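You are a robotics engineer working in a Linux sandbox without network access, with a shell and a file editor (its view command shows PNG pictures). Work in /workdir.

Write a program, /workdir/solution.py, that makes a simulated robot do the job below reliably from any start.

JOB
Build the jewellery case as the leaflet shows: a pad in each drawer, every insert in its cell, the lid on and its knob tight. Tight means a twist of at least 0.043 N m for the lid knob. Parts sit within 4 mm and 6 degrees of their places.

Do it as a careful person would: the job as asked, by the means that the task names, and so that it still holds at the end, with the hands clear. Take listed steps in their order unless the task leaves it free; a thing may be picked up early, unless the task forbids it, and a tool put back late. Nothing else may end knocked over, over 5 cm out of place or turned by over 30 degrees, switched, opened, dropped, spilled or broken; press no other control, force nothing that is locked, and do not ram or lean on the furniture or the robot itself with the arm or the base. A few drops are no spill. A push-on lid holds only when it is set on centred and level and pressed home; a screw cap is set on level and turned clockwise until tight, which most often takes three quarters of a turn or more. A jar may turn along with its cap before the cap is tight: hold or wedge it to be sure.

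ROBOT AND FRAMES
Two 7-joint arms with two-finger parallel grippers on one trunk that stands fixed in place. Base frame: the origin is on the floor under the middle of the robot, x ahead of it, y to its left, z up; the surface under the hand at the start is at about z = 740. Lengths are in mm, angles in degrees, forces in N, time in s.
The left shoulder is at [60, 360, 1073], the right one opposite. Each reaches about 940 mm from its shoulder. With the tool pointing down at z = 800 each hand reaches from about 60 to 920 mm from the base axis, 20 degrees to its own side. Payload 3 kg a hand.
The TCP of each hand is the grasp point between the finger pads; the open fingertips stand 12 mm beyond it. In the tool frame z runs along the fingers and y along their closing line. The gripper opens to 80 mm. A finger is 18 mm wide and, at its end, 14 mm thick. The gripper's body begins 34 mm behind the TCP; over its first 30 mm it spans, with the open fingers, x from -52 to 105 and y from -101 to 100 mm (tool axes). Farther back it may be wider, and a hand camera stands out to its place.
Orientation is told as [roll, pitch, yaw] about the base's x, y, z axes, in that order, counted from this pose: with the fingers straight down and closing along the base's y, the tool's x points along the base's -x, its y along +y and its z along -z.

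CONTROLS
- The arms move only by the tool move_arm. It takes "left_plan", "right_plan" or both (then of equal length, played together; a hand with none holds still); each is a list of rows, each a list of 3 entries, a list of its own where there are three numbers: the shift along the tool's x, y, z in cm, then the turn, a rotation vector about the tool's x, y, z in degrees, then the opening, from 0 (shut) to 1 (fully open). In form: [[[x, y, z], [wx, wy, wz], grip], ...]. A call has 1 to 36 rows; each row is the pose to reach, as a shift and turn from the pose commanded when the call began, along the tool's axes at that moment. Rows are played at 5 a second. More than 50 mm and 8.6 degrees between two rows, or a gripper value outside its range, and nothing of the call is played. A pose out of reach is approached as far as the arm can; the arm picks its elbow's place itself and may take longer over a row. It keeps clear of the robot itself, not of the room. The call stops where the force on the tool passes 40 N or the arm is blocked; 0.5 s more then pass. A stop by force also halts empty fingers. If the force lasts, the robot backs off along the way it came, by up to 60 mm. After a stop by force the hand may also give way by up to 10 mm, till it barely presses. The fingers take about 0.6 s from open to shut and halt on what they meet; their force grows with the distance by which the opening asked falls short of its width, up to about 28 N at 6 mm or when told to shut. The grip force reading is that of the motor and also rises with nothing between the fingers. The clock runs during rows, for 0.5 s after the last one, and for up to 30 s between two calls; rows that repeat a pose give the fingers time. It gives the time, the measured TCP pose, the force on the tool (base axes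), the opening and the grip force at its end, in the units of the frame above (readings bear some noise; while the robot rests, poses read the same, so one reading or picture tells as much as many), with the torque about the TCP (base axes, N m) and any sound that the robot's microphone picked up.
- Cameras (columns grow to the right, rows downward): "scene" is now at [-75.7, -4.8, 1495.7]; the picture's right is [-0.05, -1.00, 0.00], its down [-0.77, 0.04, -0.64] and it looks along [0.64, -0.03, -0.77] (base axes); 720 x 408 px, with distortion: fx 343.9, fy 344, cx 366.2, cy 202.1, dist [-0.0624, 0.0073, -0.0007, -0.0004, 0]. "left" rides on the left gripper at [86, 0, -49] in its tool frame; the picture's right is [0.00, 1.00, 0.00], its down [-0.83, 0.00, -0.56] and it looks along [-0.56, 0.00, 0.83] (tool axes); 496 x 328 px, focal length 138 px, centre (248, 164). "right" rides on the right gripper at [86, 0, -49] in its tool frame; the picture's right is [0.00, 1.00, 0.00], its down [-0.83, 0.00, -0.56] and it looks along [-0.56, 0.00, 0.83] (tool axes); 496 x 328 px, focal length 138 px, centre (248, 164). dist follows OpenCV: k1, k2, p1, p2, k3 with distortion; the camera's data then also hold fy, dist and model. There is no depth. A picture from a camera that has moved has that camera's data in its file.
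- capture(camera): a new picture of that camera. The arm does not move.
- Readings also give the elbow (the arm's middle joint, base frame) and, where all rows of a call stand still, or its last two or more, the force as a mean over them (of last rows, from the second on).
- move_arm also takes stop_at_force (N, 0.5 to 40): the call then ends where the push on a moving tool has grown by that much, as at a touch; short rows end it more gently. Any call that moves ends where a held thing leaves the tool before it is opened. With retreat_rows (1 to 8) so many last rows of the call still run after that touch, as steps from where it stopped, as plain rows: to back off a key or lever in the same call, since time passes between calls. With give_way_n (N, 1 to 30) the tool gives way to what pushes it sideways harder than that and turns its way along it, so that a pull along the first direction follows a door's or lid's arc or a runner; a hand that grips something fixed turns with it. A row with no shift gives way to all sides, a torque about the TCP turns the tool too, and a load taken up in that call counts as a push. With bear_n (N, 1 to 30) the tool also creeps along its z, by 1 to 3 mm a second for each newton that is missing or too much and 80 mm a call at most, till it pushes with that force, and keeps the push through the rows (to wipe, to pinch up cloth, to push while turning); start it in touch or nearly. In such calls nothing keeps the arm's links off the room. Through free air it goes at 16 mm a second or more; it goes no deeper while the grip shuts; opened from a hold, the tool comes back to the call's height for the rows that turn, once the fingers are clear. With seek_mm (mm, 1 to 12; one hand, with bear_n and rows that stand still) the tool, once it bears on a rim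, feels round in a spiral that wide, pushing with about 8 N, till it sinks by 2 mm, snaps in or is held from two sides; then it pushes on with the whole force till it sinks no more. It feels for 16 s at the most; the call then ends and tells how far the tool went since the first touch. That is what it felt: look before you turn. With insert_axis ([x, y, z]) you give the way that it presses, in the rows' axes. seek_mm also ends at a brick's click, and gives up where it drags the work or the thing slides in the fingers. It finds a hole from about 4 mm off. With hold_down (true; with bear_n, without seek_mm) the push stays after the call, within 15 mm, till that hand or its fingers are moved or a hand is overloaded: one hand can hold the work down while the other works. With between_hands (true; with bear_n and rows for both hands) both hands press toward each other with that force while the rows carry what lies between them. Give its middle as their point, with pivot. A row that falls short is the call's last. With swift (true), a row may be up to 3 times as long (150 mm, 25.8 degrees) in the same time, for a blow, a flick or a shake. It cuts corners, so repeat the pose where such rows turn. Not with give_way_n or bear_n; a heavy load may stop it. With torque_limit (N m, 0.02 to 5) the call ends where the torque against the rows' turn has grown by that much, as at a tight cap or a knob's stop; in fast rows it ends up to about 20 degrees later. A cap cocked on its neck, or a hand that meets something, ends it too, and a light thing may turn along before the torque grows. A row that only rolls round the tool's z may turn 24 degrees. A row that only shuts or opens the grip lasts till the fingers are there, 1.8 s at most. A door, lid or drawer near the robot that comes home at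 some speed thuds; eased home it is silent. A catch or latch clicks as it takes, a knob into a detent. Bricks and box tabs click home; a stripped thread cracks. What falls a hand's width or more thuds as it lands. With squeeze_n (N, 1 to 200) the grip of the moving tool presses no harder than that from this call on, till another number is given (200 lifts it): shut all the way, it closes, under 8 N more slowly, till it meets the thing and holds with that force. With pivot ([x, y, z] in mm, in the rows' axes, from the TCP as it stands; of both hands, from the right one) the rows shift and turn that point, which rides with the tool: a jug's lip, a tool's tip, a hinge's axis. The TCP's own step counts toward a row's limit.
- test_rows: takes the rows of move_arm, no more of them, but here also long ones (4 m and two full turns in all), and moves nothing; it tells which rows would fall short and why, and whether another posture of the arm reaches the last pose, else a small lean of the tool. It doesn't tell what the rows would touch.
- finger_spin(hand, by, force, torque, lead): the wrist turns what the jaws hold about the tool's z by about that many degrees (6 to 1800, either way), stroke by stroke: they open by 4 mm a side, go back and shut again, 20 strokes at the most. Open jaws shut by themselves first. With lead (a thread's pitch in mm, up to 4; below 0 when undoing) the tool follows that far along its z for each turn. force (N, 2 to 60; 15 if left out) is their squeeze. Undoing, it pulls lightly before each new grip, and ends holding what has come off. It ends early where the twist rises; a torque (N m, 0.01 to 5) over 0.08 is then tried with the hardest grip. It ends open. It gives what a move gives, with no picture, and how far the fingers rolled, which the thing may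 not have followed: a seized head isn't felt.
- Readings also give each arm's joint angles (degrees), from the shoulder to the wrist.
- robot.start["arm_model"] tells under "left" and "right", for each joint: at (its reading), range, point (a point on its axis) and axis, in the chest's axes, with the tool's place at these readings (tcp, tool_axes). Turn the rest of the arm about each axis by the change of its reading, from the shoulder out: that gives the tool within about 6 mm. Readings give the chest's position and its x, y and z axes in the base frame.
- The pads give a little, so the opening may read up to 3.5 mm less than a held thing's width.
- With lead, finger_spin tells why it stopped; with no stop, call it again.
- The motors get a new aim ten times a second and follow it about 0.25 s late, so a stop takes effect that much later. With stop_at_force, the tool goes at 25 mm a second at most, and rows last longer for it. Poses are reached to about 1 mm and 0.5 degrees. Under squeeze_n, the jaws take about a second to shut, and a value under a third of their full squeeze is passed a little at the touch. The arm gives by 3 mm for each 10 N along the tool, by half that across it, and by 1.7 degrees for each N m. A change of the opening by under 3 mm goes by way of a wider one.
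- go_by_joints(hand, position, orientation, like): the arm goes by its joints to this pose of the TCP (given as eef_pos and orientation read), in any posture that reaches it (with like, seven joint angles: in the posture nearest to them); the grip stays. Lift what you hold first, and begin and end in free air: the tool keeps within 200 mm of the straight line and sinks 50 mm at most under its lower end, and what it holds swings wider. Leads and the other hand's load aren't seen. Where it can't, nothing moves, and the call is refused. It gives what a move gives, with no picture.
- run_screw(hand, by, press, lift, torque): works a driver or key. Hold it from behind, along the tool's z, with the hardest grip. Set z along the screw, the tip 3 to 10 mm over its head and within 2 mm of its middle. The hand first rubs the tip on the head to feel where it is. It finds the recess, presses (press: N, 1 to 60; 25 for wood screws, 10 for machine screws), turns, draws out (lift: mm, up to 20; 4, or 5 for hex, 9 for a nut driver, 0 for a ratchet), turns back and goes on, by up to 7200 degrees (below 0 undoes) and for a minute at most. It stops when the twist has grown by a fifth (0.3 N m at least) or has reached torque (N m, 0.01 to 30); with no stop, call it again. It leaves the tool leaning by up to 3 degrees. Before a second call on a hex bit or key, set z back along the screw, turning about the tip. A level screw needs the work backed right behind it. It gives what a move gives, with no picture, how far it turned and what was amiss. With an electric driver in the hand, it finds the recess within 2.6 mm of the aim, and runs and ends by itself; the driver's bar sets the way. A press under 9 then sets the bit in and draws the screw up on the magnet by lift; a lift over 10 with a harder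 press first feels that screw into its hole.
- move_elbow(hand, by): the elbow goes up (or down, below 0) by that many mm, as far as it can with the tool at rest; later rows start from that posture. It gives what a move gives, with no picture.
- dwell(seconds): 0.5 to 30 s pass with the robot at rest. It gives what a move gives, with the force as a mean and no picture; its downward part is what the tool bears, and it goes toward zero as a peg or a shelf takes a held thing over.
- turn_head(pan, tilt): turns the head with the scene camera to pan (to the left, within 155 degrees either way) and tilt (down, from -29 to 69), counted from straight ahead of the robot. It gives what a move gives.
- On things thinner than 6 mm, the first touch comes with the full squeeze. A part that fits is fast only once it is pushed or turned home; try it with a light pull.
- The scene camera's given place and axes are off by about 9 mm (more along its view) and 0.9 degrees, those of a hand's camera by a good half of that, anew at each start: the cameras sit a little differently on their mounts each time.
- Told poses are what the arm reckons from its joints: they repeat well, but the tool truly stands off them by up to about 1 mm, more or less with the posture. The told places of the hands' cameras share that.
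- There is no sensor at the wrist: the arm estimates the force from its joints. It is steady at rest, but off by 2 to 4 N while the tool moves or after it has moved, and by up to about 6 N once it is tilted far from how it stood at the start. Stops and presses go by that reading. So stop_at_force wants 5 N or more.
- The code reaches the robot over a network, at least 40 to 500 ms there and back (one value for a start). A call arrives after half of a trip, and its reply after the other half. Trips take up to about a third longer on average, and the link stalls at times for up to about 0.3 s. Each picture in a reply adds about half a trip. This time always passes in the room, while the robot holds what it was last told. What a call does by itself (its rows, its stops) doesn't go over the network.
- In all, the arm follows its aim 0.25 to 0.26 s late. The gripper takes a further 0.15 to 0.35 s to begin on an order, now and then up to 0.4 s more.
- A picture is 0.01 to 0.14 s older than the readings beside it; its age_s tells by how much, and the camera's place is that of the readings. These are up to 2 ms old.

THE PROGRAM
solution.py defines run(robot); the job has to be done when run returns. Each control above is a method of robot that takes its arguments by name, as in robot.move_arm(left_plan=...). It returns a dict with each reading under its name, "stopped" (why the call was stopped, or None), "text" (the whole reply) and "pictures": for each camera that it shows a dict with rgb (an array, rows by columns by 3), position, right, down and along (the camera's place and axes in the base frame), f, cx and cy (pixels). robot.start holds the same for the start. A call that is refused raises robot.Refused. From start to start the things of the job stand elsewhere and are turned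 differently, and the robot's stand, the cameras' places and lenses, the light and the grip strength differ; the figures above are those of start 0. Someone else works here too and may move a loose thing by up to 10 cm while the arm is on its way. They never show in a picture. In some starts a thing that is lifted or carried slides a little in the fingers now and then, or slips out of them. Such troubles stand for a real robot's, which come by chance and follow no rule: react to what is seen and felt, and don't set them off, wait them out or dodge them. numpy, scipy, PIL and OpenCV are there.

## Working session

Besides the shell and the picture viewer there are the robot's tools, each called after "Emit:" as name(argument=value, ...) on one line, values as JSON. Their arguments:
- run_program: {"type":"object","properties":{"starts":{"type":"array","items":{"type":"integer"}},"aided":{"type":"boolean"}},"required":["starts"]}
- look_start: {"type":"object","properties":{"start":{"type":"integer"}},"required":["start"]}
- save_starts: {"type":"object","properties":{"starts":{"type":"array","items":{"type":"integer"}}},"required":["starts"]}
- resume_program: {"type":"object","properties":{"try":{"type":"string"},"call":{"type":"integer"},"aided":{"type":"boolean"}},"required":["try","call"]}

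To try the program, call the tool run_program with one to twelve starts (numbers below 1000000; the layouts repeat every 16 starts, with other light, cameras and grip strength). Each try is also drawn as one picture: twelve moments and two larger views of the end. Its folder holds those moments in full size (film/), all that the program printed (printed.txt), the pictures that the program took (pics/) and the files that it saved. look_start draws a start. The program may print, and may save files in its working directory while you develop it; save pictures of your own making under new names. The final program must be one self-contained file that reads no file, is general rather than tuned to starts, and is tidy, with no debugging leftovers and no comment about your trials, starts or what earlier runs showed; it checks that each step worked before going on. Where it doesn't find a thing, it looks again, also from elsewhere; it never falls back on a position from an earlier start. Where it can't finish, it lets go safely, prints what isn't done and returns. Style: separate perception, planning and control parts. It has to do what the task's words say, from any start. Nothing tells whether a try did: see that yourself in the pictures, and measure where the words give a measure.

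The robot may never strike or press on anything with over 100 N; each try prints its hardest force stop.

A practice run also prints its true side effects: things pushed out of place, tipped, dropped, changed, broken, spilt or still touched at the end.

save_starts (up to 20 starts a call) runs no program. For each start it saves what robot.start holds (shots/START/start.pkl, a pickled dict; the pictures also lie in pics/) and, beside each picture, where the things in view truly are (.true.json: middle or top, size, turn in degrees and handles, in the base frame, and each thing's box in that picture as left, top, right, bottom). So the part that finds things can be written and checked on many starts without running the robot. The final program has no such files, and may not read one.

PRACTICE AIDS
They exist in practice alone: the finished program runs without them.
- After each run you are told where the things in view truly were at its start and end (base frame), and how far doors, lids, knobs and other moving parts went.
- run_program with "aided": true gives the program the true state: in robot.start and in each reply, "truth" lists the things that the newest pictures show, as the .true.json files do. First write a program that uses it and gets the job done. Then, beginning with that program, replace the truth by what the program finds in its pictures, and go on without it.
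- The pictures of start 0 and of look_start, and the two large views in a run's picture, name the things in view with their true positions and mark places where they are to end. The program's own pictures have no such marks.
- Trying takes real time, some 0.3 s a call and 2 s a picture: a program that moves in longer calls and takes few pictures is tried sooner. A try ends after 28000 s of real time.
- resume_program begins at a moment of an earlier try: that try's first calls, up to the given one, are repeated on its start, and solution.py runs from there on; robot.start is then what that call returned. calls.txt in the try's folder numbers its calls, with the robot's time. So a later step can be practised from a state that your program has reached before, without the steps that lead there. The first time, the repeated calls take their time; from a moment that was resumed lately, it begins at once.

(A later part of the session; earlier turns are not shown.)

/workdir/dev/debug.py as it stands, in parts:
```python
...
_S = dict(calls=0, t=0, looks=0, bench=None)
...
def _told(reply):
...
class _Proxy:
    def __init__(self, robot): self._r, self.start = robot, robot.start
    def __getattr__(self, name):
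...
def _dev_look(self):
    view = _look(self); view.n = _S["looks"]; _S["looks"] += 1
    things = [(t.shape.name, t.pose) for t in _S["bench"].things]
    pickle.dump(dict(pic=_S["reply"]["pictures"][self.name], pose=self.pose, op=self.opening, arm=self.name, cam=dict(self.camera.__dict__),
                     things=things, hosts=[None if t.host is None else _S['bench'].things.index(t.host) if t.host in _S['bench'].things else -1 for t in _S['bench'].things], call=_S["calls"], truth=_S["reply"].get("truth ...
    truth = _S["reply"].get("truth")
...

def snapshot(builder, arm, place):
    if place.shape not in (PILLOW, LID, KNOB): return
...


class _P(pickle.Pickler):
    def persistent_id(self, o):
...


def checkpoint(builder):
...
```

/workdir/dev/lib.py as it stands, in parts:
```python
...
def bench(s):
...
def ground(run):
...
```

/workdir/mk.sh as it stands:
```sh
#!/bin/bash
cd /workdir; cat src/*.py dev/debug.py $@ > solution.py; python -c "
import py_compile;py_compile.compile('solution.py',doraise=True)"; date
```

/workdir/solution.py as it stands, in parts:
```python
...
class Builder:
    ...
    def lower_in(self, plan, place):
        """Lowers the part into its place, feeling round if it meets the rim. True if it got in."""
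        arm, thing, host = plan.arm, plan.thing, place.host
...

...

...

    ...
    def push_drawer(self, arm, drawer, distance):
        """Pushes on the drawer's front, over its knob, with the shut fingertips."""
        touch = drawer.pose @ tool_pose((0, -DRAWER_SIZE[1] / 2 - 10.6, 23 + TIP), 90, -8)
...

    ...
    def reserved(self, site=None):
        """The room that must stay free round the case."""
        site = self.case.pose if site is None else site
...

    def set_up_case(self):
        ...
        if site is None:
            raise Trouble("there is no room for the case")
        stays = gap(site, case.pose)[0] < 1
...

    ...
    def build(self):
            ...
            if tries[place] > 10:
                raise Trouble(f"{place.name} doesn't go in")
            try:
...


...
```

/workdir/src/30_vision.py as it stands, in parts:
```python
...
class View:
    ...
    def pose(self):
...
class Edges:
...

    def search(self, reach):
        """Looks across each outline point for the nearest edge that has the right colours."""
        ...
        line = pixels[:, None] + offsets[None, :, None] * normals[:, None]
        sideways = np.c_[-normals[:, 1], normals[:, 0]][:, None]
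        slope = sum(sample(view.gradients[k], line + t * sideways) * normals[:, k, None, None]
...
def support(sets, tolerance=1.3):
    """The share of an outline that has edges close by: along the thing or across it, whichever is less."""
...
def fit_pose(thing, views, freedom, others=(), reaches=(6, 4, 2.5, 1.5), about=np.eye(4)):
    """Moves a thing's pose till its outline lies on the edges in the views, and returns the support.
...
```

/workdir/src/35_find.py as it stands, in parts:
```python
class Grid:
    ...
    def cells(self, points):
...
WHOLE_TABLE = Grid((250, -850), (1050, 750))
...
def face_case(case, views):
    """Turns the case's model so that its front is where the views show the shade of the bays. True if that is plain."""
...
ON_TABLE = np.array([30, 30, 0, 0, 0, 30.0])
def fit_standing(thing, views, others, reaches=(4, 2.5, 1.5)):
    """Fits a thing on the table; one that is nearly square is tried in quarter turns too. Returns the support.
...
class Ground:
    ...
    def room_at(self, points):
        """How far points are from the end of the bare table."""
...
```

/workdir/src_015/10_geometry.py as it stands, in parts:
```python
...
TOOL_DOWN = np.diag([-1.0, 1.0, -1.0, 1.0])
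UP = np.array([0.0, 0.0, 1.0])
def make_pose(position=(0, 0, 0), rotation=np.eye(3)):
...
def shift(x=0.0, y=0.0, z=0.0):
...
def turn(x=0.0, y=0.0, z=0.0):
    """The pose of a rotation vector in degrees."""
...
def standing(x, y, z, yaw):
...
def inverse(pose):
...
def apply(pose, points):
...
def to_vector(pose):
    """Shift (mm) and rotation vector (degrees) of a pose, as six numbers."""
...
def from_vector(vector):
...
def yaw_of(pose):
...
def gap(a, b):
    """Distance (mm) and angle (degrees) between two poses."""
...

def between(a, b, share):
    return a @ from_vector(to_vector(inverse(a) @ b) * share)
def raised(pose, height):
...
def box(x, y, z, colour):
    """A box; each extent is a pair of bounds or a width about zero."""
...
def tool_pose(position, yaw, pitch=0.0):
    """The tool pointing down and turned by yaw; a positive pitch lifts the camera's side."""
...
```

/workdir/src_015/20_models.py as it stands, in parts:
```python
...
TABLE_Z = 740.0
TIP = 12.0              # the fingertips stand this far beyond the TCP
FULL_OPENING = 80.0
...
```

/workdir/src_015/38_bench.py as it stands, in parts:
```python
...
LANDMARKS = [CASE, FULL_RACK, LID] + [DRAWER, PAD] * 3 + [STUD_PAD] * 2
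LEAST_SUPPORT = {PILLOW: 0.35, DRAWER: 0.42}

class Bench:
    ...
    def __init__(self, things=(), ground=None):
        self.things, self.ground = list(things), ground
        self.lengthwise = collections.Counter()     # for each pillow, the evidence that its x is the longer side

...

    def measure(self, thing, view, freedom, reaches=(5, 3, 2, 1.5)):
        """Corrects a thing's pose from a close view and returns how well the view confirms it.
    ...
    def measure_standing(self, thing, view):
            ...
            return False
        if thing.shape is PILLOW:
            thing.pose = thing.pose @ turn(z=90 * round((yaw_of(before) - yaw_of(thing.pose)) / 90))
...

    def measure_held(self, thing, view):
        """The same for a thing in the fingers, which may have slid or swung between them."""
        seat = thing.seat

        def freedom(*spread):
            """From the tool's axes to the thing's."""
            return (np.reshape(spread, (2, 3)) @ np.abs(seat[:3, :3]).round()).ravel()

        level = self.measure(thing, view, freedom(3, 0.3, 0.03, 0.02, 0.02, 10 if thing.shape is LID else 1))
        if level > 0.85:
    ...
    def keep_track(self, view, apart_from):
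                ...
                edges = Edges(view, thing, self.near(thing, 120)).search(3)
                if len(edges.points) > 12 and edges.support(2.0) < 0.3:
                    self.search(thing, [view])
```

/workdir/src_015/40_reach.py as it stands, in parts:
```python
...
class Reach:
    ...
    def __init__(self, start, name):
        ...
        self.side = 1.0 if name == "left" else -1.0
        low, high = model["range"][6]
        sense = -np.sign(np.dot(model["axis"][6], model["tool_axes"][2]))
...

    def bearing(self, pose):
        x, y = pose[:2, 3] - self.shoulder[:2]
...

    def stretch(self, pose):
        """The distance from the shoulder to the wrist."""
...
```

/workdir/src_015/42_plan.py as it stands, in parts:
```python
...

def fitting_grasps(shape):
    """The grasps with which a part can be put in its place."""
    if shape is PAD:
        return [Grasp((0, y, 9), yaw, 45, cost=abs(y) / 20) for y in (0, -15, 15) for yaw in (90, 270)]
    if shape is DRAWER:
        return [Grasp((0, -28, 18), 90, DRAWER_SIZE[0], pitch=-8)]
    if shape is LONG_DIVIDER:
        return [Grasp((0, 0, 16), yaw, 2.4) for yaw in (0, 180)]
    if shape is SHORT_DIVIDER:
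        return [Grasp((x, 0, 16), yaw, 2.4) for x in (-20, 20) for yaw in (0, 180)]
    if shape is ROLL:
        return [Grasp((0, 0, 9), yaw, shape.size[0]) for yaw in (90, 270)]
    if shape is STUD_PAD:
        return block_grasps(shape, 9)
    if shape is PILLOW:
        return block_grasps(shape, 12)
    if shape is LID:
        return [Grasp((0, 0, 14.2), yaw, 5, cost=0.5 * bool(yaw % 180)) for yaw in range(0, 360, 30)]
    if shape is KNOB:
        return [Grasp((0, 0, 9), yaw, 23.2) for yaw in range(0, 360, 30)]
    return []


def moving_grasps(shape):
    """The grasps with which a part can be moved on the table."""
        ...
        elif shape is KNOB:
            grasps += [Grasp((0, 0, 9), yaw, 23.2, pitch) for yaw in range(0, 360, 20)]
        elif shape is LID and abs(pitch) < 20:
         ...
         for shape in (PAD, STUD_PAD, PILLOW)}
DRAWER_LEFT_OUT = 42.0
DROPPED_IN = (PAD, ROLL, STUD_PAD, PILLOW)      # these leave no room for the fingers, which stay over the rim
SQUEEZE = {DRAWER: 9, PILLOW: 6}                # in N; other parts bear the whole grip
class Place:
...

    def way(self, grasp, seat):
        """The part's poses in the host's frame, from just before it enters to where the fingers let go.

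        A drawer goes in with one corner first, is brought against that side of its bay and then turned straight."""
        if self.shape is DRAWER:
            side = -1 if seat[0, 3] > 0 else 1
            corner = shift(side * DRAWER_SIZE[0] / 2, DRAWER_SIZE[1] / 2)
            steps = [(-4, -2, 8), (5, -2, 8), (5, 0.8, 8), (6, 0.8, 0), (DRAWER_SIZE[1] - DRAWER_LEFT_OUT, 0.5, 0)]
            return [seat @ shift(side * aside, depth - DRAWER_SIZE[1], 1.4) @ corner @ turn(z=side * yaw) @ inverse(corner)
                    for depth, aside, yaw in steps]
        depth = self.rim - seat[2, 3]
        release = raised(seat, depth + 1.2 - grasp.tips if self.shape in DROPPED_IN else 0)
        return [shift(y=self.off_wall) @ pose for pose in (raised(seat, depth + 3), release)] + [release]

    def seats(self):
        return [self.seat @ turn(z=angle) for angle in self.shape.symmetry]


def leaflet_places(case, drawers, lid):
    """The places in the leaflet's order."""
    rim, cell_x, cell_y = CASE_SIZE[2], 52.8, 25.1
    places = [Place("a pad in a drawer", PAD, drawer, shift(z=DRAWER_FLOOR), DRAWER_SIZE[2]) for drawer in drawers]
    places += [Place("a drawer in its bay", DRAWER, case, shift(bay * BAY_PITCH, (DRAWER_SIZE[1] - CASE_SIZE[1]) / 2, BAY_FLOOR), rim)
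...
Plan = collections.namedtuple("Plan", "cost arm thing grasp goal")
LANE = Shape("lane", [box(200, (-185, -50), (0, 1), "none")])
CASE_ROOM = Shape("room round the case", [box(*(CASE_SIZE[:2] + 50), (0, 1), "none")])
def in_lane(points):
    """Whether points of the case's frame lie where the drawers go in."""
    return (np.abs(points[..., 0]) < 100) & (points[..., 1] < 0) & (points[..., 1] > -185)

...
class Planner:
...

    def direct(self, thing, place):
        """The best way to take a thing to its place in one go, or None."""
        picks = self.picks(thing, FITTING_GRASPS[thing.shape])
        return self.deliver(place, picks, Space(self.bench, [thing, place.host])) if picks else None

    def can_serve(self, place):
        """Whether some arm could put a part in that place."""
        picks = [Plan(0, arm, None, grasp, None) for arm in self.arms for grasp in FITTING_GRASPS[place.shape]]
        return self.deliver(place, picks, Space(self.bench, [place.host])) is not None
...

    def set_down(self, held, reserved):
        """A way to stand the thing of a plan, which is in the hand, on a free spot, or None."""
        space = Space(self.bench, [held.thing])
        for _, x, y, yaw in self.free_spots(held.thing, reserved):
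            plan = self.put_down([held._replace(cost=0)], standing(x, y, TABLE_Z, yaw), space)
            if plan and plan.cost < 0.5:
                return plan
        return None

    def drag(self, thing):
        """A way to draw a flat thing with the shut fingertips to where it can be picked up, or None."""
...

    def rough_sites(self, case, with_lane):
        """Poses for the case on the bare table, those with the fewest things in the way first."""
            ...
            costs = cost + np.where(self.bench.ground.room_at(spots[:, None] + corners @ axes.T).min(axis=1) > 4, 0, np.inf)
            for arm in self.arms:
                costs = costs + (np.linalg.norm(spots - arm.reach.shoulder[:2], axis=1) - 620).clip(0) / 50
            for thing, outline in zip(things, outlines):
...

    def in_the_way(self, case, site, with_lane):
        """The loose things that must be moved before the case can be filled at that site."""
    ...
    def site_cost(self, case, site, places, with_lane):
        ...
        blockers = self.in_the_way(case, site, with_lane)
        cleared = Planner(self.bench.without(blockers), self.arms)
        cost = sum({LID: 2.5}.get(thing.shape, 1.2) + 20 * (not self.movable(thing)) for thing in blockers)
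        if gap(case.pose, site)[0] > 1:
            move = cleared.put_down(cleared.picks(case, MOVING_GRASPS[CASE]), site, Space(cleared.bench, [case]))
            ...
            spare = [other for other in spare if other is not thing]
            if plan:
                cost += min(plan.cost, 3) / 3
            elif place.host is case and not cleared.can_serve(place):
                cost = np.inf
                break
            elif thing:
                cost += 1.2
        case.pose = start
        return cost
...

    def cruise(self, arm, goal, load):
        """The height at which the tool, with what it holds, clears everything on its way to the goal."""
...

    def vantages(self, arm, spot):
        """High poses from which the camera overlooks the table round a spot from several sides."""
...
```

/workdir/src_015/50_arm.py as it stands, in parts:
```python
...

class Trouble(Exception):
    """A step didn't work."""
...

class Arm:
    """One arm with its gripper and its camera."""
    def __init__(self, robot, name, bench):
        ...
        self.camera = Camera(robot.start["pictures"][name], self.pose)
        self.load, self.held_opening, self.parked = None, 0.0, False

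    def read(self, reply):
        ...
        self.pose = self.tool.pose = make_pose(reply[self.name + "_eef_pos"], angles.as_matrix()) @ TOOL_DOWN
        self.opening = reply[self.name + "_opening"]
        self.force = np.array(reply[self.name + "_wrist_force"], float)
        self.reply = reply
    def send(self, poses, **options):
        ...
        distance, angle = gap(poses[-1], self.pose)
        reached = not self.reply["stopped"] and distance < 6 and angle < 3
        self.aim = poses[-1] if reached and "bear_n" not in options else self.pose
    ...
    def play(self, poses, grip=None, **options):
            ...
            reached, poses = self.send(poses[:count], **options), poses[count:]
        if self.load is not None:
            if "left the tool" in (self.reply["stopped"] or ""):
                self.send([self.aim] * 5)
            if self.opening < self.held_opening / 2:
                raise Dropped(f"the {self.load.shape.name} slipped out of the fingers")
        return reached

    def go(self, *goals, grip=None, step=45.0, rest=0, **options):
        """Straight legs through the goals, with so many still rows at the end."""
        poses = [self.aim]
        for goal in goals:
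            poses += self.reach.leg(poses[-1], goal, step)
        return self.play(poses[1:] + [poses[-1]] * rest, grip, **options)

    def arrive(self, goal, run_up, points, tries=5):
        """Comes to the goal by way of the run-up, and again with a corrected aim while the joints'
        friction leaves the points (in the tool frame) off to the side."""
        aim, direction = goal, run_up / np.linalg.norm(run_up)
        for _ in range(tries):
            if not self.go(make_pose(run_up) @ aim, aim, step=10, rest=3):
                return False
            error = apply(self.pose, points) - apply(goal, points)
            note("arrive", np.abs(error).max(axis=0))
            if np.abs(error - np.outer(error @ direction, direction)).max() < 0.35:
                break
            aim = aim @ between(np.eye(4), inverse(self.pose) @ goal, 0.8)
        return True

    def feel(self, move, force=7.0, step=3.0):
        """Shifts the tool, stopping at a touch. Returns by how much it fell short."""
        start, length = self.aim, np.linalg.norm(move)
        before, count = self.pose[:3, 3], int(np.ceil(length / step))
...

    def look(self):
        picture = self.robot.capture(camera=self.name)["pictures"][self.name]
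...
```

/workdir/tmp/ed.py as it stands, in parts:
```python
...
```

```bash
cd /workdir && python - <<'E'
exec(open('/workdir/tmp/ed.py').read())
# ---- geometry
sub(G,'''def between(a, b, share):''','''def close(a, b, distance, angle):
    return bool(np.all(np.less(gap(a, b), (distance, angle))))


def between(a, b, share):''')
# ---- bench
sub(B,'LEAST_SUPPORT = {PILLOW: 0.35, DRAWER: 0.42}','LEAST_SUPPORT = collections.defaultdict(lambda: 0.42, {PILLOW: 0.3, ROLL: 0.55})')
sub(B,'''        self.things, self.ground = list(things), ground
''','''        self.things, self.ground, self.lost = list(things), ground, None
''')
cut(B,'    def measure(self, thing, view','        if thing.shape is PILLOW:','''    def measure(self, thing, view, freedom, reaches=(5, 3, 2, 1.5), about=np.eye(4)):
        """Corrects a thing's pose from a close view. False, and no change, if the view doesn't show it there."""
        before = thing.pose
        share = fit_pose(thing, [view], np.array(freedom, float), self.near(thing), reaches, about)
        note("measure", thing, share, to_vector(inverse(before @ about) @ thing.pose @ about), view)
        if share < LEAST_SUPPORT[thing.shape]:
            thing.pose = before
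        return share >= LEAST_SUPPORT[thing.shape]

    def measure_standing(self, thing, view):
        """The same for a thing that stands on the table."""
        before = thing.pose
        share = fit_standing(thing, [view], self.near(thing), (6, 3, 2, 1.5))
        note("standing", thing, share, to_vector(inverse(before) @ thing.pose), view)
        if share < LEAST_SUPPORT[thing.shape]:
            thing.pose = before
            return False
''')
cut(B,'    def measure_held(self, thing, view):','    def search(','''    def measure_held(self, thing, view):
        """The same for a thing in the fingers, which may have slid down or swung between them."""
        seat, corners = thing.seat, thing.shape.vertices
        freedom = (0.05, 0.02, 6, 0.02, 5, 10 if thing.shape is LID else 0.02)
        self.measure(thing, view, freedom, (7, 4, 2.5, 1.5), inverse(seat) @ shift(z=TIP / 2))
        if np.abs(apply(thing.seat, corners) - apply(seat, corners)).max() < 1.5 and thing.shape is not LID:
            thing.seat = seat

''')
sub(B,'edges.support(2.0) < 0.3','support([edges], 2.0) < 0.2')
# ---- reach
cut(R,'        low, high = model["range"][6]','    def bearing(','''        self.shoulder_sense = np.sign(model["axis"][0][2])
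        self.wrist_sense = -np.sign(np.dot(model["axis"][6], model["tool_axes"][2]))
        low, high = model["range"][6]
        self.wrist_middle, self.wrist_span = self.wrist_sense * (low + high) / 2, (high - low) / 2

''')
sub(R,'''    def stretch(self, pose):''','''    def posture(self, pose):
        """Rough joint angles for a pose with the elbow up."""
        wrist = self.wrist_sense * (self.wrist_turn(pose) + self.wrist_middle)
        return [float(self.shoulder_sense * self.bearing(pose)), 25.0, 0.0, 100.0, 0.0, 75.0, float(wrist)]

    def stretch(self, pose):''')
# ---- plan
cut(P,'def fitting_grasps(shape):','def moving_grasps','''def fitting_grasps(shape):
    """The grasps with which a part can be put in its place."""
    if shape is PAD:
        return [Grasp((0, y, 6), yaw, shape.size[0], cost=abs(y) / 20) for y in (0, -15, 15) for yaw in (90, 270)]
    if shape is DRAWER:
        return [Grasp((0, -2, 16), 90, DRAWER_SIZE[0], pitch=-8)]
    if shape is LONG_DIVIDER:
        return [Grasp((0, 0, 12.5), yaw, 2.4) for yaw in (0, 180)]
    if shape is SHORT_DIVIDER:
        return [Grasp((x, 0, 12.5), yaw, 2.4) for x in (-20, 20) for yaw in (0, 180)]
    if shape is ROLL:
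        return [Grasp((0, 0, 6), yaw, shape.size[0]) for yaw in (90, 270)]
    if shape in (STUD_PAD, PILLOW):
        return block_grasps(shape, 6 + (shape is PILLOW))
    if shape is LID:
        return [Grasp((0, 0, 13.6), yaw, 5, cost=0.5 * bool(yaw % 180)) for yaw in range(0, 360, 30)]
    if shape is KNOB:
        return [Grasp((0, 0, 6), yaw, 23.2) for yaw in range(0, 360, 30)]
    return []


''')
sub(P,'Grasp((0, 0, 9), yaw, 23.2, pitch)','Grasp((0, 0, 6), yaw, 23.2, pitch)')
sub(P,'DRAWER_LEFT_OUT = 42.0\n','')
cut(P,'    def way(self, grasp, seat):','    def seats(self):','''    def way(self, grasp, seat):
        """The part's poses in the host's frame, from just before it enters to where the fingers let go.

        A drawer goes in with one corner first, is brought against that side of its bay and then turned straight."""
        if self.shape is DRAWER:
            side = -1 if seat[0, 3] > 0 else 1
            corner = shift(side * DRAWER_SIZE[0] / 2, DRAWER_SIZE[1] / 2)
            steps = [(-6, -3, 9), (6.5, -3, 9), (6.5, 1.5, 9), (7, 1.5, 0), (32, 0.7, 0)]
            return [seat @ shift(side * aside, depth - DRAWER_SIZE[1], 1.4) @ corner @ turn(z=side * yaw) @ inverse(corner)
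                    for depth, aside, yaw in steps]
        depth = self.rim - seat[2, 3]
        release = raised(seat, depth + 1.2 - grasp.tips if self.shape in DROPPED_IN else 0)
        return [shift(y=self.off_wall) @ pose for pose in (raised(seat, depth + 7), release)] + [release]

    def threshold(self):
        """Where a drawer stands on the table in front of its bay."""
        return self.host.pose @ shift(0, -DRAWER_SIZE[1] - 16, -BAY_FLOOR) @ self.seat

    def is_ready_for(self, thing):
        return self.shape is not DRAWER or (np.abs(to_vector(inverse(self.threshold()) @ thing.pose)) < (8, 20, 2, 3, 3, 10)).all()

''')
sub(P,'box(200, (-185, -50), (0, 1), "none")','box(200, (-195, -50), (0, 1), "none")')
sub(P,'(points[..., 1] > -185)','(points[..., 1] > -195)')
cut(P,'    def direct(self, thing, place):','    def can_serve','''    def direct(self, thing, place):
        """The best way to take a thing to its place in one go (a drawer: first to its threshold), or None."""
        if not place.is_ready_for(thing):
            return self.put_down(self.picks(thing, MOVING_GRASPS[DRAWER]), place.threshold(), Space(self.bench, [thing]))
        picks = self.picks(thing, FITTING_GRASPS[thing.shape])
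        return self.deliver(place, picks, Space(self.bench, [thing, place.host])) if picks else None

''')
cut(P,'    def set_down(self, held, reserved):','    def drag(self','''    def set_down(self, held, reserved):
        """A way to stand the thing of a plan, which is in the hand, on a free spot, or None."""
        space = Space(self.bench, [held.thing])
        for _, x, y, yaw in self.free_spots(held.thing, reserved):
            plan = self.put_down([held._replace(cost=0)], standing(x, y, TABLE_Z, yaw), space)
            if plan and plan.cost < 0.5:
                return plan
        return None

''')
cut(P,'    def rough_sites(self, case, with_lane):','            for arm in self.arms:\n                costs','''    def room_round(self, spots, yaw, with_lane):
        """How much bare table is left round the case, and round its lane, at each of the spots."""
        corners = list(itertools.product((-80, 0, 80), (85, 0, -160) if with_lane else (50, -50)))
        return self.bench.ground.room_at(spots[:, None] + corners @ turn(z=yaw)[:2, :2].T).min(axis=1)

    def stands_well(self, case, place):
        """Whether the place can be filled with the case where it is."""
        room = self.room_round(case.position[None, :2], yaw_of(case.pose), True)[0] if place.shape is DRAWER else 1
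        return room > 0 and Planner(self.bench.without(self.in_lane(case, case.pose)), self.arms).can_serve(place)

    def rough_sites(self, case, with_lane):
        """Poses for the case on the bare table, those with the fewest things in the way first."""
        things = [thing for thing in self.bench.things if thing.host is None and thing is not case]
        outlines = [apply(thing.pose, base_points(thing.shape))[:, :2] for thing in things]
        centres = np.array(list(itertools.product(np.arange(360.0, 760, 20), np.arange(-260.0, 261, 20))))
        choices = [(case.position[None, :2], yaw_of(case.pose), 0.0)] + [(centres, yaw, 1.5) for yaw in range(0, 360, 15)]
        sites = []
        for spots, yaw, cost in choices:
            axes = turn(z=yaw)[:2, :2]
            costs = cost + np.where(self.room_round(spots, yaw, with_lane) > 12, 0, np.inf)
''')
cut(P,'    def in_the_way(self, case, site, with_lane):','        cleared = Planner','''    def in_lane(self, case, site):
        """The loose things that lie where the drawers go in, with the case at that site."""
        return [thing for thing in self.bench.loose()
                if thing is not case and in_lane(apply(inverse(site) @ thing.pose, base_points(thing.shape))).any()]

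    def in_the_way(self, case, site):
        """The loose things that lie on a site, or could not be picked up with the case on it."""
        start, blockers = case.pose, []
        case.pose, margin = site, 0 if close(start, site, 5, 4) else 14
        for thing in self.bench.loose():
            local = apply(inverse(site) @ thing.pose, base_points(thing.shape))[:, :2]
            if thing is not case and ((np.abs(local) - CASE_SIZE[:2] / 2).max(axis=1).min() < margin
                                      or not self.picks(thing, FITTING_GRASPS[thing.shape] + DRAGS.get(thing.shape, []))
                                      and not self.picks(thing, MOVING_GRASPS[thing.shape])):
                blockers.append(thing)
        case.pose = start
        return blockers

    def site_cost(self, case, site, places, with_lane):
        """How much work it is to do the places with the case at that site."""
        blockers = set(self.in_the_way(case, site) + self.in_lane(case, site) * with_lane)
''')
sub(P,'if gap(case.pose, site)[0] > 1:','if not close(case.pose, site, 5, 4):')
sub(P,'''            if plan:
                cost += min(plan.cost, 3) / 3
            elif place.host is case and not cleared.can_serve(place):
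                cost = np.inf
                break
            elif thing:
                cost += 1.2
''','''            if place.host is case and (not plan or place.shape is DRAWER) and not cleared.can_serve(place):
                cost = np.inf
                break
            cost += min(plan.cost, 3) / 3 if plan else 1.2
''')
cut(P,'    def cruise(self, arm, goal, load):','    def vantages(','''    def flight(self, arm, goal):
        """The corners of a way to the goal on which the empty hand clears everything."""
        points, space = hand_points(max(arm.opening, arm.grip)), Space(self.bench)
        level = 14 + max(pose[2, 3] - space.clearance(apply(pose, points)) for pose in [arm.aim] + arm.reach.leg(arm.aim, goal, 15))
        return [raised(pose, level - pose[2, 3]) for pose in (arm.aim, goal) if pose[2, 3] < level - 0.5] + [goal]

    def carriage(self, arm, goal):
        """Rows that carry a load to the goal without haste, no higher than need be and clear of the table's edge."""
        load, space = arm.load, Space(self.bench, [arm.load])
        under = apply(load.seat, base_points(load.shape))
        points = np.concatenate([hand_points(arm.opening), apply(load.seat, load.shape.vertices), under])
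        line = [arm.aim] + arm.reach.leg(arm.aim, goal, 16)
        sideways, count = np.cross((goal - arm.aim)[:3, 3], UP), len(line)

        def bent(bulge):
            return [make_pose(sideways * bulge * np.sin(np.pi * k / (count - 1))) @ pose for k, pose in enumerate(line)]

        def cost(bulge):
            below = np.concatenate([apply(pose, under) for pose in bent(bulge)])
            covered, edge = space.tight[WHOLE_TABLE.cells(below)] > TABLE_Z, self.bench.ground.room_at(below) < 20
            reach = max(arm.reach.cost(pose) for pose in bent(bulge))
            return covered.mean() + 3 * edge.mean() + 0.3 * abs(bulge) + 0.05 * min(reach, 100)

        poses = bent(min((0, 0.12, -0.12, 0.25, -0.25, 0.4, -0.4), key=cost))
        needs = np.array([pose[2, 3] - space.clearance(apply(pose, points)) + 12 for pose in poses])
        needs[[0, -1]] = np.maximum(needs[[0, -1]], (arm.aim[2, 3], goal[2, 3]))
        levels = (needs - 14 * (np.abs(np.subtract.outer(range(count), range(count))) - 1).clip(0)).max(axis=1)
        poses = [raised(pose, level - pose[2, 3]) for pose, level in zip(poses, levels)]
        return arm.reach.leg(arm.aim, poses[0], 14) + poses + arm.reach.leg(poses[-1], goal, 14)

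''')
# ---- arm
cut(A,'class Trouble(Exception):','class Arm:','''class Setback(Exception):
    """A step didn't work, and the job goes on from how things are."""


class Stuck(Exception):
    """The job can't go on."""


''')
sub(A,'self.load, self.held_opening, self.parked = None, 0.0, False','self.load, self.grasp, self.held_opening, self.parked = None, None, 0.0, False')
sub(A,'''        self.opening = reply[self.name + "_opening"]
''','''        self.opening, self.joints = reply[self.name + "_opening"], reply[self.name + "_joint angles"]
''')
cut(A,'        if self.load is not None:\n            if "left the tool"','    def go(self','''        if self.load is not None:
            self.check_load()
        return reached

    def check_load(self):
        if "left the tool" in (self.reply["stopped"] or ""):
            self.send([self.aim] * 8)
        if self.opening < max(self.held_opening / 2, self.held_opening - 12):
            note("DROPPED", self.load, self.load.position, self.opening)
            self.bench.lost, self.load = self.load, None
            self.bench.lost.ride(None)
            raise Setback(f"the {self.bench.lost.shape.name} slipped out of the fingers")

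    @property
    def wound_up(self):
        """Whether the elbow has swung far round from the top."""
        return self.joints[1] < 0 or abs(self.joints[2]) > 60

    def unwind(self):
        """Brings the elbow back to the top. The tool swings on the way, so it must be in free air."""
        angles = Rotation.from_matrix((self.aim @ TOOL_DOWN)[:3, :3]).as_euler("xyz", degrees=True)
        try:
            self.read(self.robot.go_by_joints(hand=self.name, position=self.aim[:3, 3].tolist(), orientation=angles.tolist(),
                                              like=self.reach.posture(self.aim)))
        except self.robot.Refused as why:
            note("refused", why)
            self.read(self.robot.move_elbow(hand=self.name, by=200))
        self.aim = self.pose
        note("unwound", self.name, self.joints)

''')
sub(A,'''        reached = not self.reply["stopped"] and distance < 6 and angle < 3''','''        reached = not self.reply["stopped"] and distance < 6 and angle < 3''')
sub(D,'def __init__(self, robot): self._r, self.start = robot, robot.start','def __init__(self, robot): self._r, self.start, self.Refused = robot, robot.start, robot.Refused')
sub(D,'''    things = [(t.shape.name, t.pose) for t in _S["bench"].things]
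''','''    things = [(t.shape.name, t.pose) for t in _S["bench"].things]
    note("JOINTS", self.name, [int(j) for j in self.joints])
''')
E
cat > src/60_build.py <<'E'


SURVEY = [(600, 200, 960, 70, -10), (620, 130, 1020, 0, 15), (620, 400, 1020, 0, 15), (600, 250, 960, -90, 0), (600, 230, 960, -180, 10)]
STRAIGHT_DOWN = (80, 50, 25, 0)


class Handler:
    """Moves the arms over the table, looks for things and shifts them."""

    def __init__(self, robot):
        self.bench = Bench()
        self.arms = [Arm(robot, name, self.bench) for name in ("left", "right")]
        self.planner = Planner(self.bench, self.arms)

    # ------------------------------------------------------------------------------------- moving

    def move(self, arm, goal, grip=None, rest=0):
        """Takes the tool to the goal over everything on the table."""
        for _ in range(2):
            if arm.load is not None:
                reached = arm.play(self.planner.carriage(arm, goal) + [goal] * rest)
            else:
                reached = arm.go(*(self.planner.flight(arm, goal) if self.bench.ground else [goal]), grip=grip, rest=rest)
            if reached:
                return
            note("travel failed", gap(goal, arm.pose), arm.joints, _told(arm.reply))
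        raise Setback(f"the {arm.name} arm didn't get there")

    def park(self, arm):
        """Takes an arm out of the other one's way, and its elbow up."""
        if not arm.parked:
            spot = shift(530, arm.reach.side * 590, 1020)
            yaw = np.clip(arm.reach.wrist_turn(arm.aim), -110, 110) + arm.reach.wrist_middle + arm.reach.bearing(spot)
            self.move(arm, tool_pose(spot[:3, 3], yaw))
            arm.parked = True
            if arm.wound_up:
                note("wound", arm.joints)
                arm.unwind()

    def travel(self, arm, goal, grip=None, rest=0):
        for other in self.arms:
            if other is not arm:
                self.park(other)
        arm.parked = False
        self.move(arm, goal, grip, rest)

    # ------------------------------------------------------------------------------------ looking

    def survey(self):
        """Finds all the parts, and which way the case faces."""
        views = []
        for arm in self.arms:
            self.park(arm)
        for arm in self.arms:
            for x, y, z, yaw, pitch in SURVEY:
                self.travel(arm, tool_pose((x, arm.reach.side * y, z), arm.reach.side * yaw, pitch), FULL_OPENING, rest=3)
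                views.append(arm.look())
        missing = self.bench.take_stock(views)
        if missing:
            raise Stuck("not found: " + ", ".join(shape.name for shape in missing))
        case = self.bench.all(CASE)[0]
        for side in (1, -1):
            if not face_case(case, views):
                views += self.side_view(case, side)
        face_case(case, views)

    def side_view(self, case, side):
        """A slanting view of one of the case's long sides, if an arm can get one."""
        space, points = Space(self.bench), hand_points(FULL_OPENING)
        for distance, yaw, arm in itertools.product((90, 50), (0, 45, -45), self.arms):
            tool = case.pose @ tool_pose((0, side * (55 + distance), 130), yaw - side * 90)
            if arm.reach.cost(tool) < np.inf and space.clearance(apply(tool, points)) > 15:
                self.travel(arm, tool, rest=3)
                return [arm.look()]
        return []

    def look_down(self, arm, tool, top, grip=None, backs=(50, 25, 0)):
        if arm.wound_up and arm.load is None:
            self.park(arm)
        self.travel(arm, self.planner.lookout(arm, tool, top, backs), grip, rest=3)
        return arm.look()

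    def locate(self, arm, thing, view):
        """Measures a thing on the table anew. If it isn't there, it searches round about and returns False."""
        if self.bench.measure_standing(thing, view):
            self.bench.keep_track(view, thing)
            return True
        views, vantages = [view], self.planner.vantages(arm, thing.position)
        while not self.bench.search(thing, views):
            if not vantages:
                raise Stuck(f"the {thing.shape.name} is nowhere to be seen")
            self.travel(arm, vantages.pop(0), rest=3)
            views.append(arm.look())
        return False

    def find_lost(self):
        thing, arm = self.bench.lost, next(arm for arm in self.arms if not arm.parked)
        thing.pose = standing(*thing.position[:2], TABLE_Z, yaw_of(thing.pose))
        self.locate(arm, thing, self.look_down(arm, arm.aim, TABLE_Z + 70, 60))
        self.bench.lost = None

    # ----------------------------------------------------------------------------------- handling

    def pick(self, plan):
        """Picks the thing up. False if it turns out to stand otherwise than planned for."""
        arm, thing, grasp = plan.arm, plan.thing, plan.grasp
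        expected, top = thing.pose, thing.position[2] + thing.shape.height
        view = self.look_down(arm, grasp.on(thing), top, max(grasp.opening, 40), STRAIGHT_DOWN[thing.shape is not PILLOW:])
        if thing.host is not None:
            self.bench.measure(thing.host, view, ON_TABLE)
            self.bench.measure(thing, view, (2, 1, 0, 0.5, 0, 1))
        elif not self.locate(arm, thing, view):
            return False
        if not close(expected, thing.pose, 6, 8) or thing.shape is PILLOW and self.bench.lengthwise[thing] < 1.2:
            return False
        goal = grasp.on(thing)
        above = raised(goal, thing.shape.height - grasp.tips + 6)
        self.travel(arm, above, grasp.opening, rest=1)
        if arm.feel(goal[:3, 3] - arm.pose[:3, 3], 8, 5) < 2.5 and arm.take(thing, grasp):
            return True
        note("pick failed")
        arm.go(above)
        return False

    def stand(self, plan):
        """Stands the held thing on the table."""
        arm, thing = plan.arm, plan.thing
        self.travel(arm, raised(plan.goal @ inverse(thing.seat), 12))
        if arm.feel(-12.3 * UP) > 9:
            self.bench.keep_track(self.look_down(arm, arm.aim, TABLE_Z + 40), thing)
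            raise Setback(f"something is in the {thing.shape.name}'s way")
        arm.let_go(None, plan.goal, 9)
        arm.go(raised(arm.aim, thing.shape.height - plan.grasp.tips + 12))

    def carry_out(self, plan):
        """Moves a thing from one spot on the table to another. True if it is there."""
        picked = self.pick(plan)
        if picked:
            self.stand(plan)
        return picked

    def set_down(self, arm, reserved):
        """Stands the held thing on a free spot near by."""
        plan = self.planner.set_down(Plan(0, arm, arm.load, arm.grasp, None), reserved)
        if plan is None:
            raise Stuck(f"there is no room to set the {arm.load.shape.name} down")
        self.stand(plan)

    def drag(self, plan):
        arm, thing = plan.arm, plan.thing
        start = thing.pose
        self.locate(arm, thing, self.look_down(arm, plan.grasp.on(thing), TABLE_Z + thing.shape.height, 0))
        if gap(start, thing.pose)[0] > 6:
            return
        self.travel(arm, raised(plan.grasp.on(thing), 6))
        arm.feel(-9 * UP, 5, 2)
        move = make_pose(plan.goal[:3, 3] - thing.position)
        arm.play(arm.reach.leg(arm.aim, move @ arm.aim, 8), bear_n=5)
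        note("drag", arm.pose[:3, 3], arm.force, arm.reply["stopped"])
        thing.pose = move @ thing.pose
        arm.go(raised(arm.aim, 15))

    def move_aside(self, thing, reserved, onward):
        """One step toward having a thing at a free spot from which onward() gives a plan for it."""
        plan = self.planner.move_aside(thing, reserved, onward)
        note("aside", thing, plan and (plan.cost, plan.arm.name, plan.goal[:2, 3]))
        if plan is not None:
            return self.carry_out(plan)
        plan = self.planner.drag(thing)
        if plan is None:
            raise Stuck(f"the {thing.shape.name} can't be moved")
        return self.drag(plan)
E
cat > src/70_job.py <<'E'


TIGHT = 0.07      # N m; the job asks for 0.043


class Builder(Handler):
    """Does the steps of the leaflet."""

    def __init__(self, robot):
        super().__init__(robot)
        self.case, self.places, self.site, self.sited = None, [], None, False

    # ------------------------------------------------------------------------------------ fitting

    def inspect(self, plan, place):
        """Looks at the place from above. False if it is no longer where the plan has it."""
        arm, host, before = plan.arm, place.host, place.host.pose
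        tool = host.pose @ place.way(plan.grasp, plan.goal)[0] @ plan.grasp.pose
        backs = {DRAWER: (130, 110, 80, 50), ROLL: STRAIGHT_DOWN}.get(place.shape, STRAIGHT_DOWN[1:])
        view = self.look_down(arm, tool, host.position[2] + place.rim, 60, backs)
        if host.host is not None:
            self.bench.measure(host, view, (10, 10, 0.3, 0, 0, 10))
        elif not self.locate(arm, host, view):
            return False
        return close(before, host.pose, 10, 8)

    def line_up(self, plan, place):
        """Holds the part just over its place, corrected by a look at both from close by. False if the place has moved."""
        arm, thing, host = plan.arm, plan.thing, place.host

        def entry():
            return host.pose @ place.way(plan.grasp, plan.goal)[0] @ inverse(thing.seat)

        self.travel(arm, raised(entry(), 5), rest=3)
        view = arm.look()
        if place.shape is not PILLOW:
            self.bench.measure_held(thing, view)
        if not self.bench.measure(host, view, (1, 1, 0.03, 0, 0, 0.5), (4, 2.5, 1.5)):
            if not self.inspect(plan, place):
                return False
            self.travel(arm, raised(entry(), 5))
        return arm.arrive(entry(), 10 * UP, apply(thing.seat, thing.shape.vertices))

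    def lower_in(self, plan, place):
        """Lowers the part into its place, feeling round if it meets the rim. True if it got in."""
        arm, thing, host = plan.arm, plan.thing, place.host
        _, inside, release = (host.pose @ pose for pose in place.way(plan.grasp, plan.goal))
        allowed = 8 if place.shape in DIVIDERS else 2

        def short():
            return thing.position[2] - inside[2, 3]

        arm.feel(-(short() + (0 if place.shape in DROPPED_IN else 3)) * UP, 7, 2.5)
        if short() > allowed and place.shape is not ROLL:
            arm.press(8, seek_mm=2.5)
        note("short", short())
        if short() > allowed:
            return False
        start, move = arm.pose, (release - inside)[:3, 3]
        for _ in range(2 * bool(place.off_wall)):
            rest = move * (1 - (arm.pose - start)[:3, 3] @ move / (move @ move))
            arm.go(make_pose(rest) @ arm.aim, rest=2)
            note("sideways", move, (arm.pose - start)[:3, 3])
        return True

    def press_down(self, arm, thing, clear):
        """Presses on a part with the shut fingertips, from that height. True if it is as low as it belongs."""
        top = thing.position[2] + thing.shape.height - 2 * (thing.shape is PILLOW)
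        arm.go(raised(arm.aim, clear + TIP - arm.aim[2, 3]))
        arm.set_grip(0)
        for force in (7, 12):
            arm.feel((top + TIP - 3 - arm.pose[2, 3]) * UP, force, 3)
            excess = arm.pose[2, 3] - TIP - top
            if excess < 1.6:
                break
        note("excess", thing, excess)
        arm.go(raised(arm.aim, clear + TIP - arm.aim[2, 3]))
        if excess > 2.6:
            thing.ride(None)
            self.bench.lost = thing
        return excess <= 2.6

    def fit_insert(self, plan, place):
        arm, thing = plan.arm, plan.thing
        if not (self.line_up(plan, place) and self.lower_in(plan, place)):
            return False
        if place.shape is LID:
            arm.press(15)
        top = thing.position[2] + thing.shape.height
        arm.let_go(place.host, plan.goal)
        return place.shape in DIVIDERS or self.press_down(arm, thing, top + 6)

    def fit_knob(self, plan, place):
        arm, knob = plan.arm, plan.thing
        if not (self.line_up(plan, place) and self.lower_in(plan, place)):
            return False
        centre, top = arm.pose[:3, 3], knob.position[2] + KNOB.height
        knob.host, knob.seat, arm.load = place.host, shift(z=KNOB_HOME), None
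        for _ in range(8):
            tight = arm.spin(360, TIGHT)
            arm.go(make_pose(centre, arm.aim[:3, :3]), rest=2)
            if tight and arm.spin(90, TIGHT):
                break
        return self.press_down(arm, knob, top + 6)

    def fit_drawer(self, plan, place):
        """Starts the drawer into its bay, lets go and pushes it home."""
        arm, drawer, case = plan.arm, plan.thing, place.host
        way = [case.pose @ pose @ inverse(drawer.seat) for pose in place.way(plan.grasp, plan.goal)]
        outward = -case.pose[:3, 1]
        arm.go(raised(arm.aim, BAY_FLOOR + 1.4))
        arm.arrive(way[0], 8 * outward, apply(drawer.seat, DRAWER.vertices))
        rows = [between(a, b, k / count) for a, b, count in zip(way, way[1:], (4, 2, 5, 5)) for k in range(1, count + 1)]
        arm.play([arm.aim @ inverse(way[0]) @ row for row in rows], stop_at_force=10)
        note("drawer in", (inverse(case.pose) @ drawer.pose)[:3, 3], arm.force, arm.reply["stopped"])
        arm.let_go(None, standing(*drawer.position[:2], TABLE_Z, yaw_of(drawer.pose)))
        arm.go(raised(arm.aim, 22))
        for _ in range(4):
            out = self.drawer_out(arm, drawer, place)
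            if not 1.5 < out < np.inf:
                break
            self.push_drawer(arm, drawer, out)
        if out < 3:
            drawer.host, drawer.seat = case, place.seat
        return out < 3

    def drawer_out(self, arm, drawer, place):
        """Looks by how much a drawer stands out of its bay; infinite if it isn't in the bay at all."""
        case = place.host
        front = case.pose @ tool_pose((place.seat[0, 3], -CASE_SIZE[1] / 2, 0), 90)
        self.locate(arm, case, self.look_down(arm, front, TABLE_Z + CASE_SIZE[2], 60, STRAIGHT_DOWN))
        aside, out = ((inverse(case.pose) @ drawer.pose - place.seat)[:2, 3]) * (1, -1)
        note("out", aside, out)
        if out > DRAWER_SIZE[1] - 15 or abs(aside) > 12:
            return np.inf
        drawer.pose = case.pose @ shift(y=-out) @ place.seat
        return out

    def push_drawer(self, arm, drawer, distance):
        """Pushes on the drawer's front, over its knob, with the shut fingertips."""
        touch = drawer.pose @ tool_pose((0, -DRAWER_SIZE[1] / 2 - 10.6, 23 + TIP), 90, -8)
        inward = drawer.pose[:3, 1]
        self.travel(arm, raised(make_pose(-10 * inward) @ touch, 15), 0, rest=2)
        arm.feel(-15 * UP, 7, 5)
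        short = arm.feel((10 + distance + 2) * inward, 10, 5)
        drawer.pose = make_pose((distance + 2 - short) * inward) @ drawer.pose
        arm.go(make_pose(-12 * inward) @ arm.aim)

    # ------------------------------------------------------------------------------------- the job

    def open_places(self):
        return [place for place in self.places if place.part is None]

    def needs_lane(self):
        return any(place.shape is DRAWER for place in self.open_places())

    def reserved(self):
        """The room that must stay free round the case."""
        site = self.case.pose if self.site is None else self.site
        return [Thing(CASE_ROOM, site)] + [Thing(LANE, site)] * self.needs_lane()

    def make_way(self, thing):
        """Moves a thing to where it can be taken to its place later."""
        case, place = self.case, next(place for place in self.open_places() if place.shape is thing.shape)

        def onward():
            start, case.pose = case.pose, case.pose if self.site is None else self.site
            plan = self.planner.direct(thing, place)
            case.pose = start
            return plan

        self.move_aside(thing, self.reserved(), onward)

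    def set_up_case(self):
        """One step toward having the case at a site where it can be filled."""
        case, planner = self.case, self.planner
        if self.site is None:
            self.site = planner.site(case, self.open_places(), self.needs_lane())
        if self.site is None:
            raise Stuck("there is no room for the case")
        for thing in planner.in_the_way(case, self.site):
            return self.make_way(thing)
        site, self.site = self.site, None
        self.sited = close(site, case.pose, 5, 4)
        if not self.sited:
            plan = planner.put_down(planner.picks(case, MOVING_GRASPS[CASE]), site, Space(self.bench, [case]))
            self.sited = plan is not None and self.carry_out(plan)

    def fill(self, place):
        """One step toward having a part in the place."""
        if place.host is self.case and not self.planner.stands_well(self.case, place):
            self.sited = False
            return
        spare = [thing for thing in self.bench.all(place.shape) if thing.host is None or thing.host.shape is RACK]
        spare = [thing for thing in spare if place.is_ready_for(thing)] or spare
        in_lane = self.planner.in_lane(self.case, self.case.pose) if place.shape is DRAWER else []
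        spare = [thing for thing in spare if thing in in_lane] or spare
        plan = cheapest(filter(None, (self.planner.direct(thing, place) for thing in spare)))
        note("fill", place.name, plan and (plan.cost, plan.arm.name, plan.thing.position))
        blockers = [thing for thing in in_lane if plan is None or thing is not plan.thing]
        if blockers or plan is None:
            self.make_way(min(blockers or spare, key=place.is_ready_for))
        elif not place.is_ready_for(plan.thing):
            self.carry_out(plan)
        elif self.inspect(plan, place) and self.pick(plan):
            if {DRAWER: self.fit_drawer, KNOB: self.fit_knob}.get(place.shape, self.fit_insert)(plan, place):
                place.part = plan.thing

    def step(self, place):
        for arm in self.arms:
            if arm.load is not None:
                return self.set_down(arm, self.reserved())
        if self.bench.lost is not None:
            return self.find_lost()
        return self.fill(place) if self.sited else self.set_up_case()

    def build(self):
        if self.case is None:
            self.survey()
            self.case = self.bench.all(CASE)[0]
            self.places = leaflet_places(self.case, self.bench.all(DRAWER), self.bench.all(LID)[0])
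            checkpoint(self)
        for place in self.open_places():
            for _ in range(24):
                try:
                    self.step(place)
                except Setback as why:
                    note("SETBACK", why)
                checkpoint(self)
                if place.part is not None:
                    break
            else:
                raise Stuck(f"{place.name} doesn't go in")
        for arm in self.arms:
            self.park(arm)


def run(robot):
    Builder(robot).build()
E
python - <<'E'
exec(open('/workdir/tmp/ed.py').read())
sub(A,'''    def look(self):''','''    def take(self, thing, grasp):
        """Shuts the fingers on a thing. False, with the fingers open again, if they don't find its width."""
        self.set_grip(0, SQUEEZE.get(thing.shape, 200))
        if thing.shape is PILLOW:
            self.play([self.aim] * 6)
        note("grip", thing, self.opening, grasp.width, self.reply[self.name + "_gripper_force"])
        least = grasp.width / 2 if thing.shape is PILLOW else max(grasp.width - 4, 0.4)
        if not least < self.opening < grasp.width + 2:
            self.set_grip(max(grasp.opening, self.opening + 5))
            return False
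        offset = to_vector(inverse(grasp.on(thing)) @ self.pose) * (1, 0, 1, 0, 1, 0)
        thing.host, thing.seat = self.tool, inverse(grasp.pose @ from_vector(offset))
        self.load, self.grasp, self.held_opening = thing, grasp, self.opening
        return True

    def let_go(self, host, seat, play=7.0):
        """Opens the fingers by so much and leaves the load at its seat in the host, or on the table."""
        self.load.host, self.load.seat, self.load = host, seat, None
        self.set_grip(self.grasp.width + play)

    def look(self):''')
sub(P,'DROPPED_IN = (','DIVIDERS = (LONG_DIVIDER, SHORT_DIVIDER)\nDROPPED_IN = (')
open('/workdir/tmp/ed.py','a').write("J='/workdir/src/70_job.py'\n")
cut(D,'def snapshot(','class _P(','')
E
./mk.sh; cat tmp/t10.py
```

```text
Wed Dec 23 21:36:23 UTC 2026
exec(open('/workdir/dev/lib.py').read())
def note(*a): print(*a,end=' ')
for s in map(int,sys.argv[1:]):
    b,st=bench(s); p=Planner(b,[FakeArm(st,n) for n in('left','right')]); case=b.all(CASE)[0]
    pl=leaflet_places(case,b.all(DRAWER),b.all(LID)[0]); t0=time.time()
    print(s,'nopick',[t.shape.name for t in b.loose() if not p.picks(t,MOVING_GRASPS[t.shape])],end=' ')
    site=p.site(case,pl,True); print(round(time.time()-t0,1),'from',case.position[:2].round(),round(yaw_of(case.pose)),[t.shape.name for t in p.in_the_way(case,site,True)])
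```

```bash
cd /workdir && python - <<'E'
exec(open('/workdir/tmp/ed.py').read())
sub(J,'''        return place.shape in DIVIDERS or self.press_down(arm, thing, top + 6)''','''        if place.shape in DIVIDERS:
            arm.go(raised(arm.aim, 30))
            return True
        return self.press_down(arm, thing, top + 6)''')
sub(J,'''        if out > DRAWER_SIZE[1] - 15 or abs(aside) > 12:
            return np.inf
        drawer.pose = case.pose @ shift(y=-out) @ place.seat
        return out
''','''        if out > DRAWER_SIZE[1] - 15 or abs(aside) > 12:
            drawer.pose = standing(*drawer.position[:2], TABLE_Z, yaw_of(drawer.pose))
            return np.inf
        drawer.pose = case.pose @ shift(y=-out) @ place.seat
        self.bench.measure(drawer, view, (0.3, 5, 0.3, 0, 0, 0.1))
        return (place.seat - inverse(case.pose) @ drawer.pose)[1, 3]
''')
sub(J,'''        self.locate(arm, case, self.look_down(arm, front, TABLE_Z + CASE_SIZE[2], 60, STRAIGHT_DOWN))
''','''        view = self.look_down(arm, front, TABLE_Z + CASE_SIZE[2], 60, STRAIGHT_DOWN[1:])
        self.locate(arm, case, view)
''')
sub(J,'touch = drawer.pose @ tool_pose((0, -DRAWER_SIZE[1] / 2 - 10.6, 23 + TIP), 90, -8)','touch = drawer.pose @ tool_pose((0, -DRAWER_SIZE[1] / 2 - 10.6, 22.5 + TIP), 90, -8)')
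sub(C,'''            note("travel failed", gap(goal, arm.pose), arm.joints, _told(arm.reply))
''','''            note("travel failed", gap(goal, arm.pose), arm.joints, _told(arm.reply))
            if "out of reach" in arm.reply["text"]:
                arm.go(raised(arm.aim, max(0.0, TABLE_Z + 220 - arm.aim[2, 3])))
                arm.unwind()
''')
sub('/workdir/tmp/t10.py','p.in_the_way(case,site,True)])','p.in_the_way(case,site)],"lane",[t.shape.name for t in p.in_lane(case,site)])')
E
./mk.sh; (python tmp/t10.py 0 1 2 3 4 5 6 7 > tmp/a.txt & python tmp/t10.py 8 9 10 11 12 13 14 15 > tmp/b.txt; wait); cat tmp/a.txt tmp/b.txt | cut -c1-220
```

```text
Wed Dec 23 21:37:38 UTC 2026
0 nopick [] site 14 8.779467991122491 (array([ 620., -100.]), -135.0) 2.1 from [ 618. -116.] 87 ['drawer'] lane ['drawer']
1 nopick [] site 14 6.627457536470838 (array([640., 100.]), 150.0) 2.1 from [712.  83.] -131 [] lane []
2 nopick [] site 14 10.78343696991234 (array([580.,  40.]), -90.00000000000001) 2.1 from [751.  15.] 171 ['drawer'] lane ['drawer', 'stud pad']
3 nopick [] site 14 8.907407151055574 (array([580.,   0.]), 75.0) 2.2 from [695.  -9.] -147 ['drawer'] lane []
4 nopick ['drawer pad'] site 14 12.049187122564392 (array([580., 120.]), 105.00000000000001) 2.2 from [ 707. -215.] -1 ['drawer pad'] lane ['drawer pad']
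5 nopick [] site 14 10.804768642872464 (array([600.,  60.]), 45.00000000000001) 2.2 from [768. 106.] 85 ['drawer pad'] lane ['drawer pad']
6 nopick ['drawer pad'] site 14 7.500000000000001 (array([400., -80.]), 180.0) 2.2 from [445. -12.] 106 [] lane []
7 nopick ['drawer pad'] site 14 12.431701527342423 (array([560.,   0.]), 89.99999999999999) 2.3 from [663. -49.] -179 ['drawer'] lane ['drawer']Traceback (most recent call last):
  File "/workdir/tmp/t10.py", line 4, in <module>
    b,st=bench(s); p=Planner(b,[FakeArm(st,n) for n in('left','right')]); case=b.all(CASE)[0]
         ~~~~~^^^
  File "<string>", line 25, in bench
FileNotFoundError: [Errno 2] No such file or directory: '/workdir/tmp/bench8.pkl'
```

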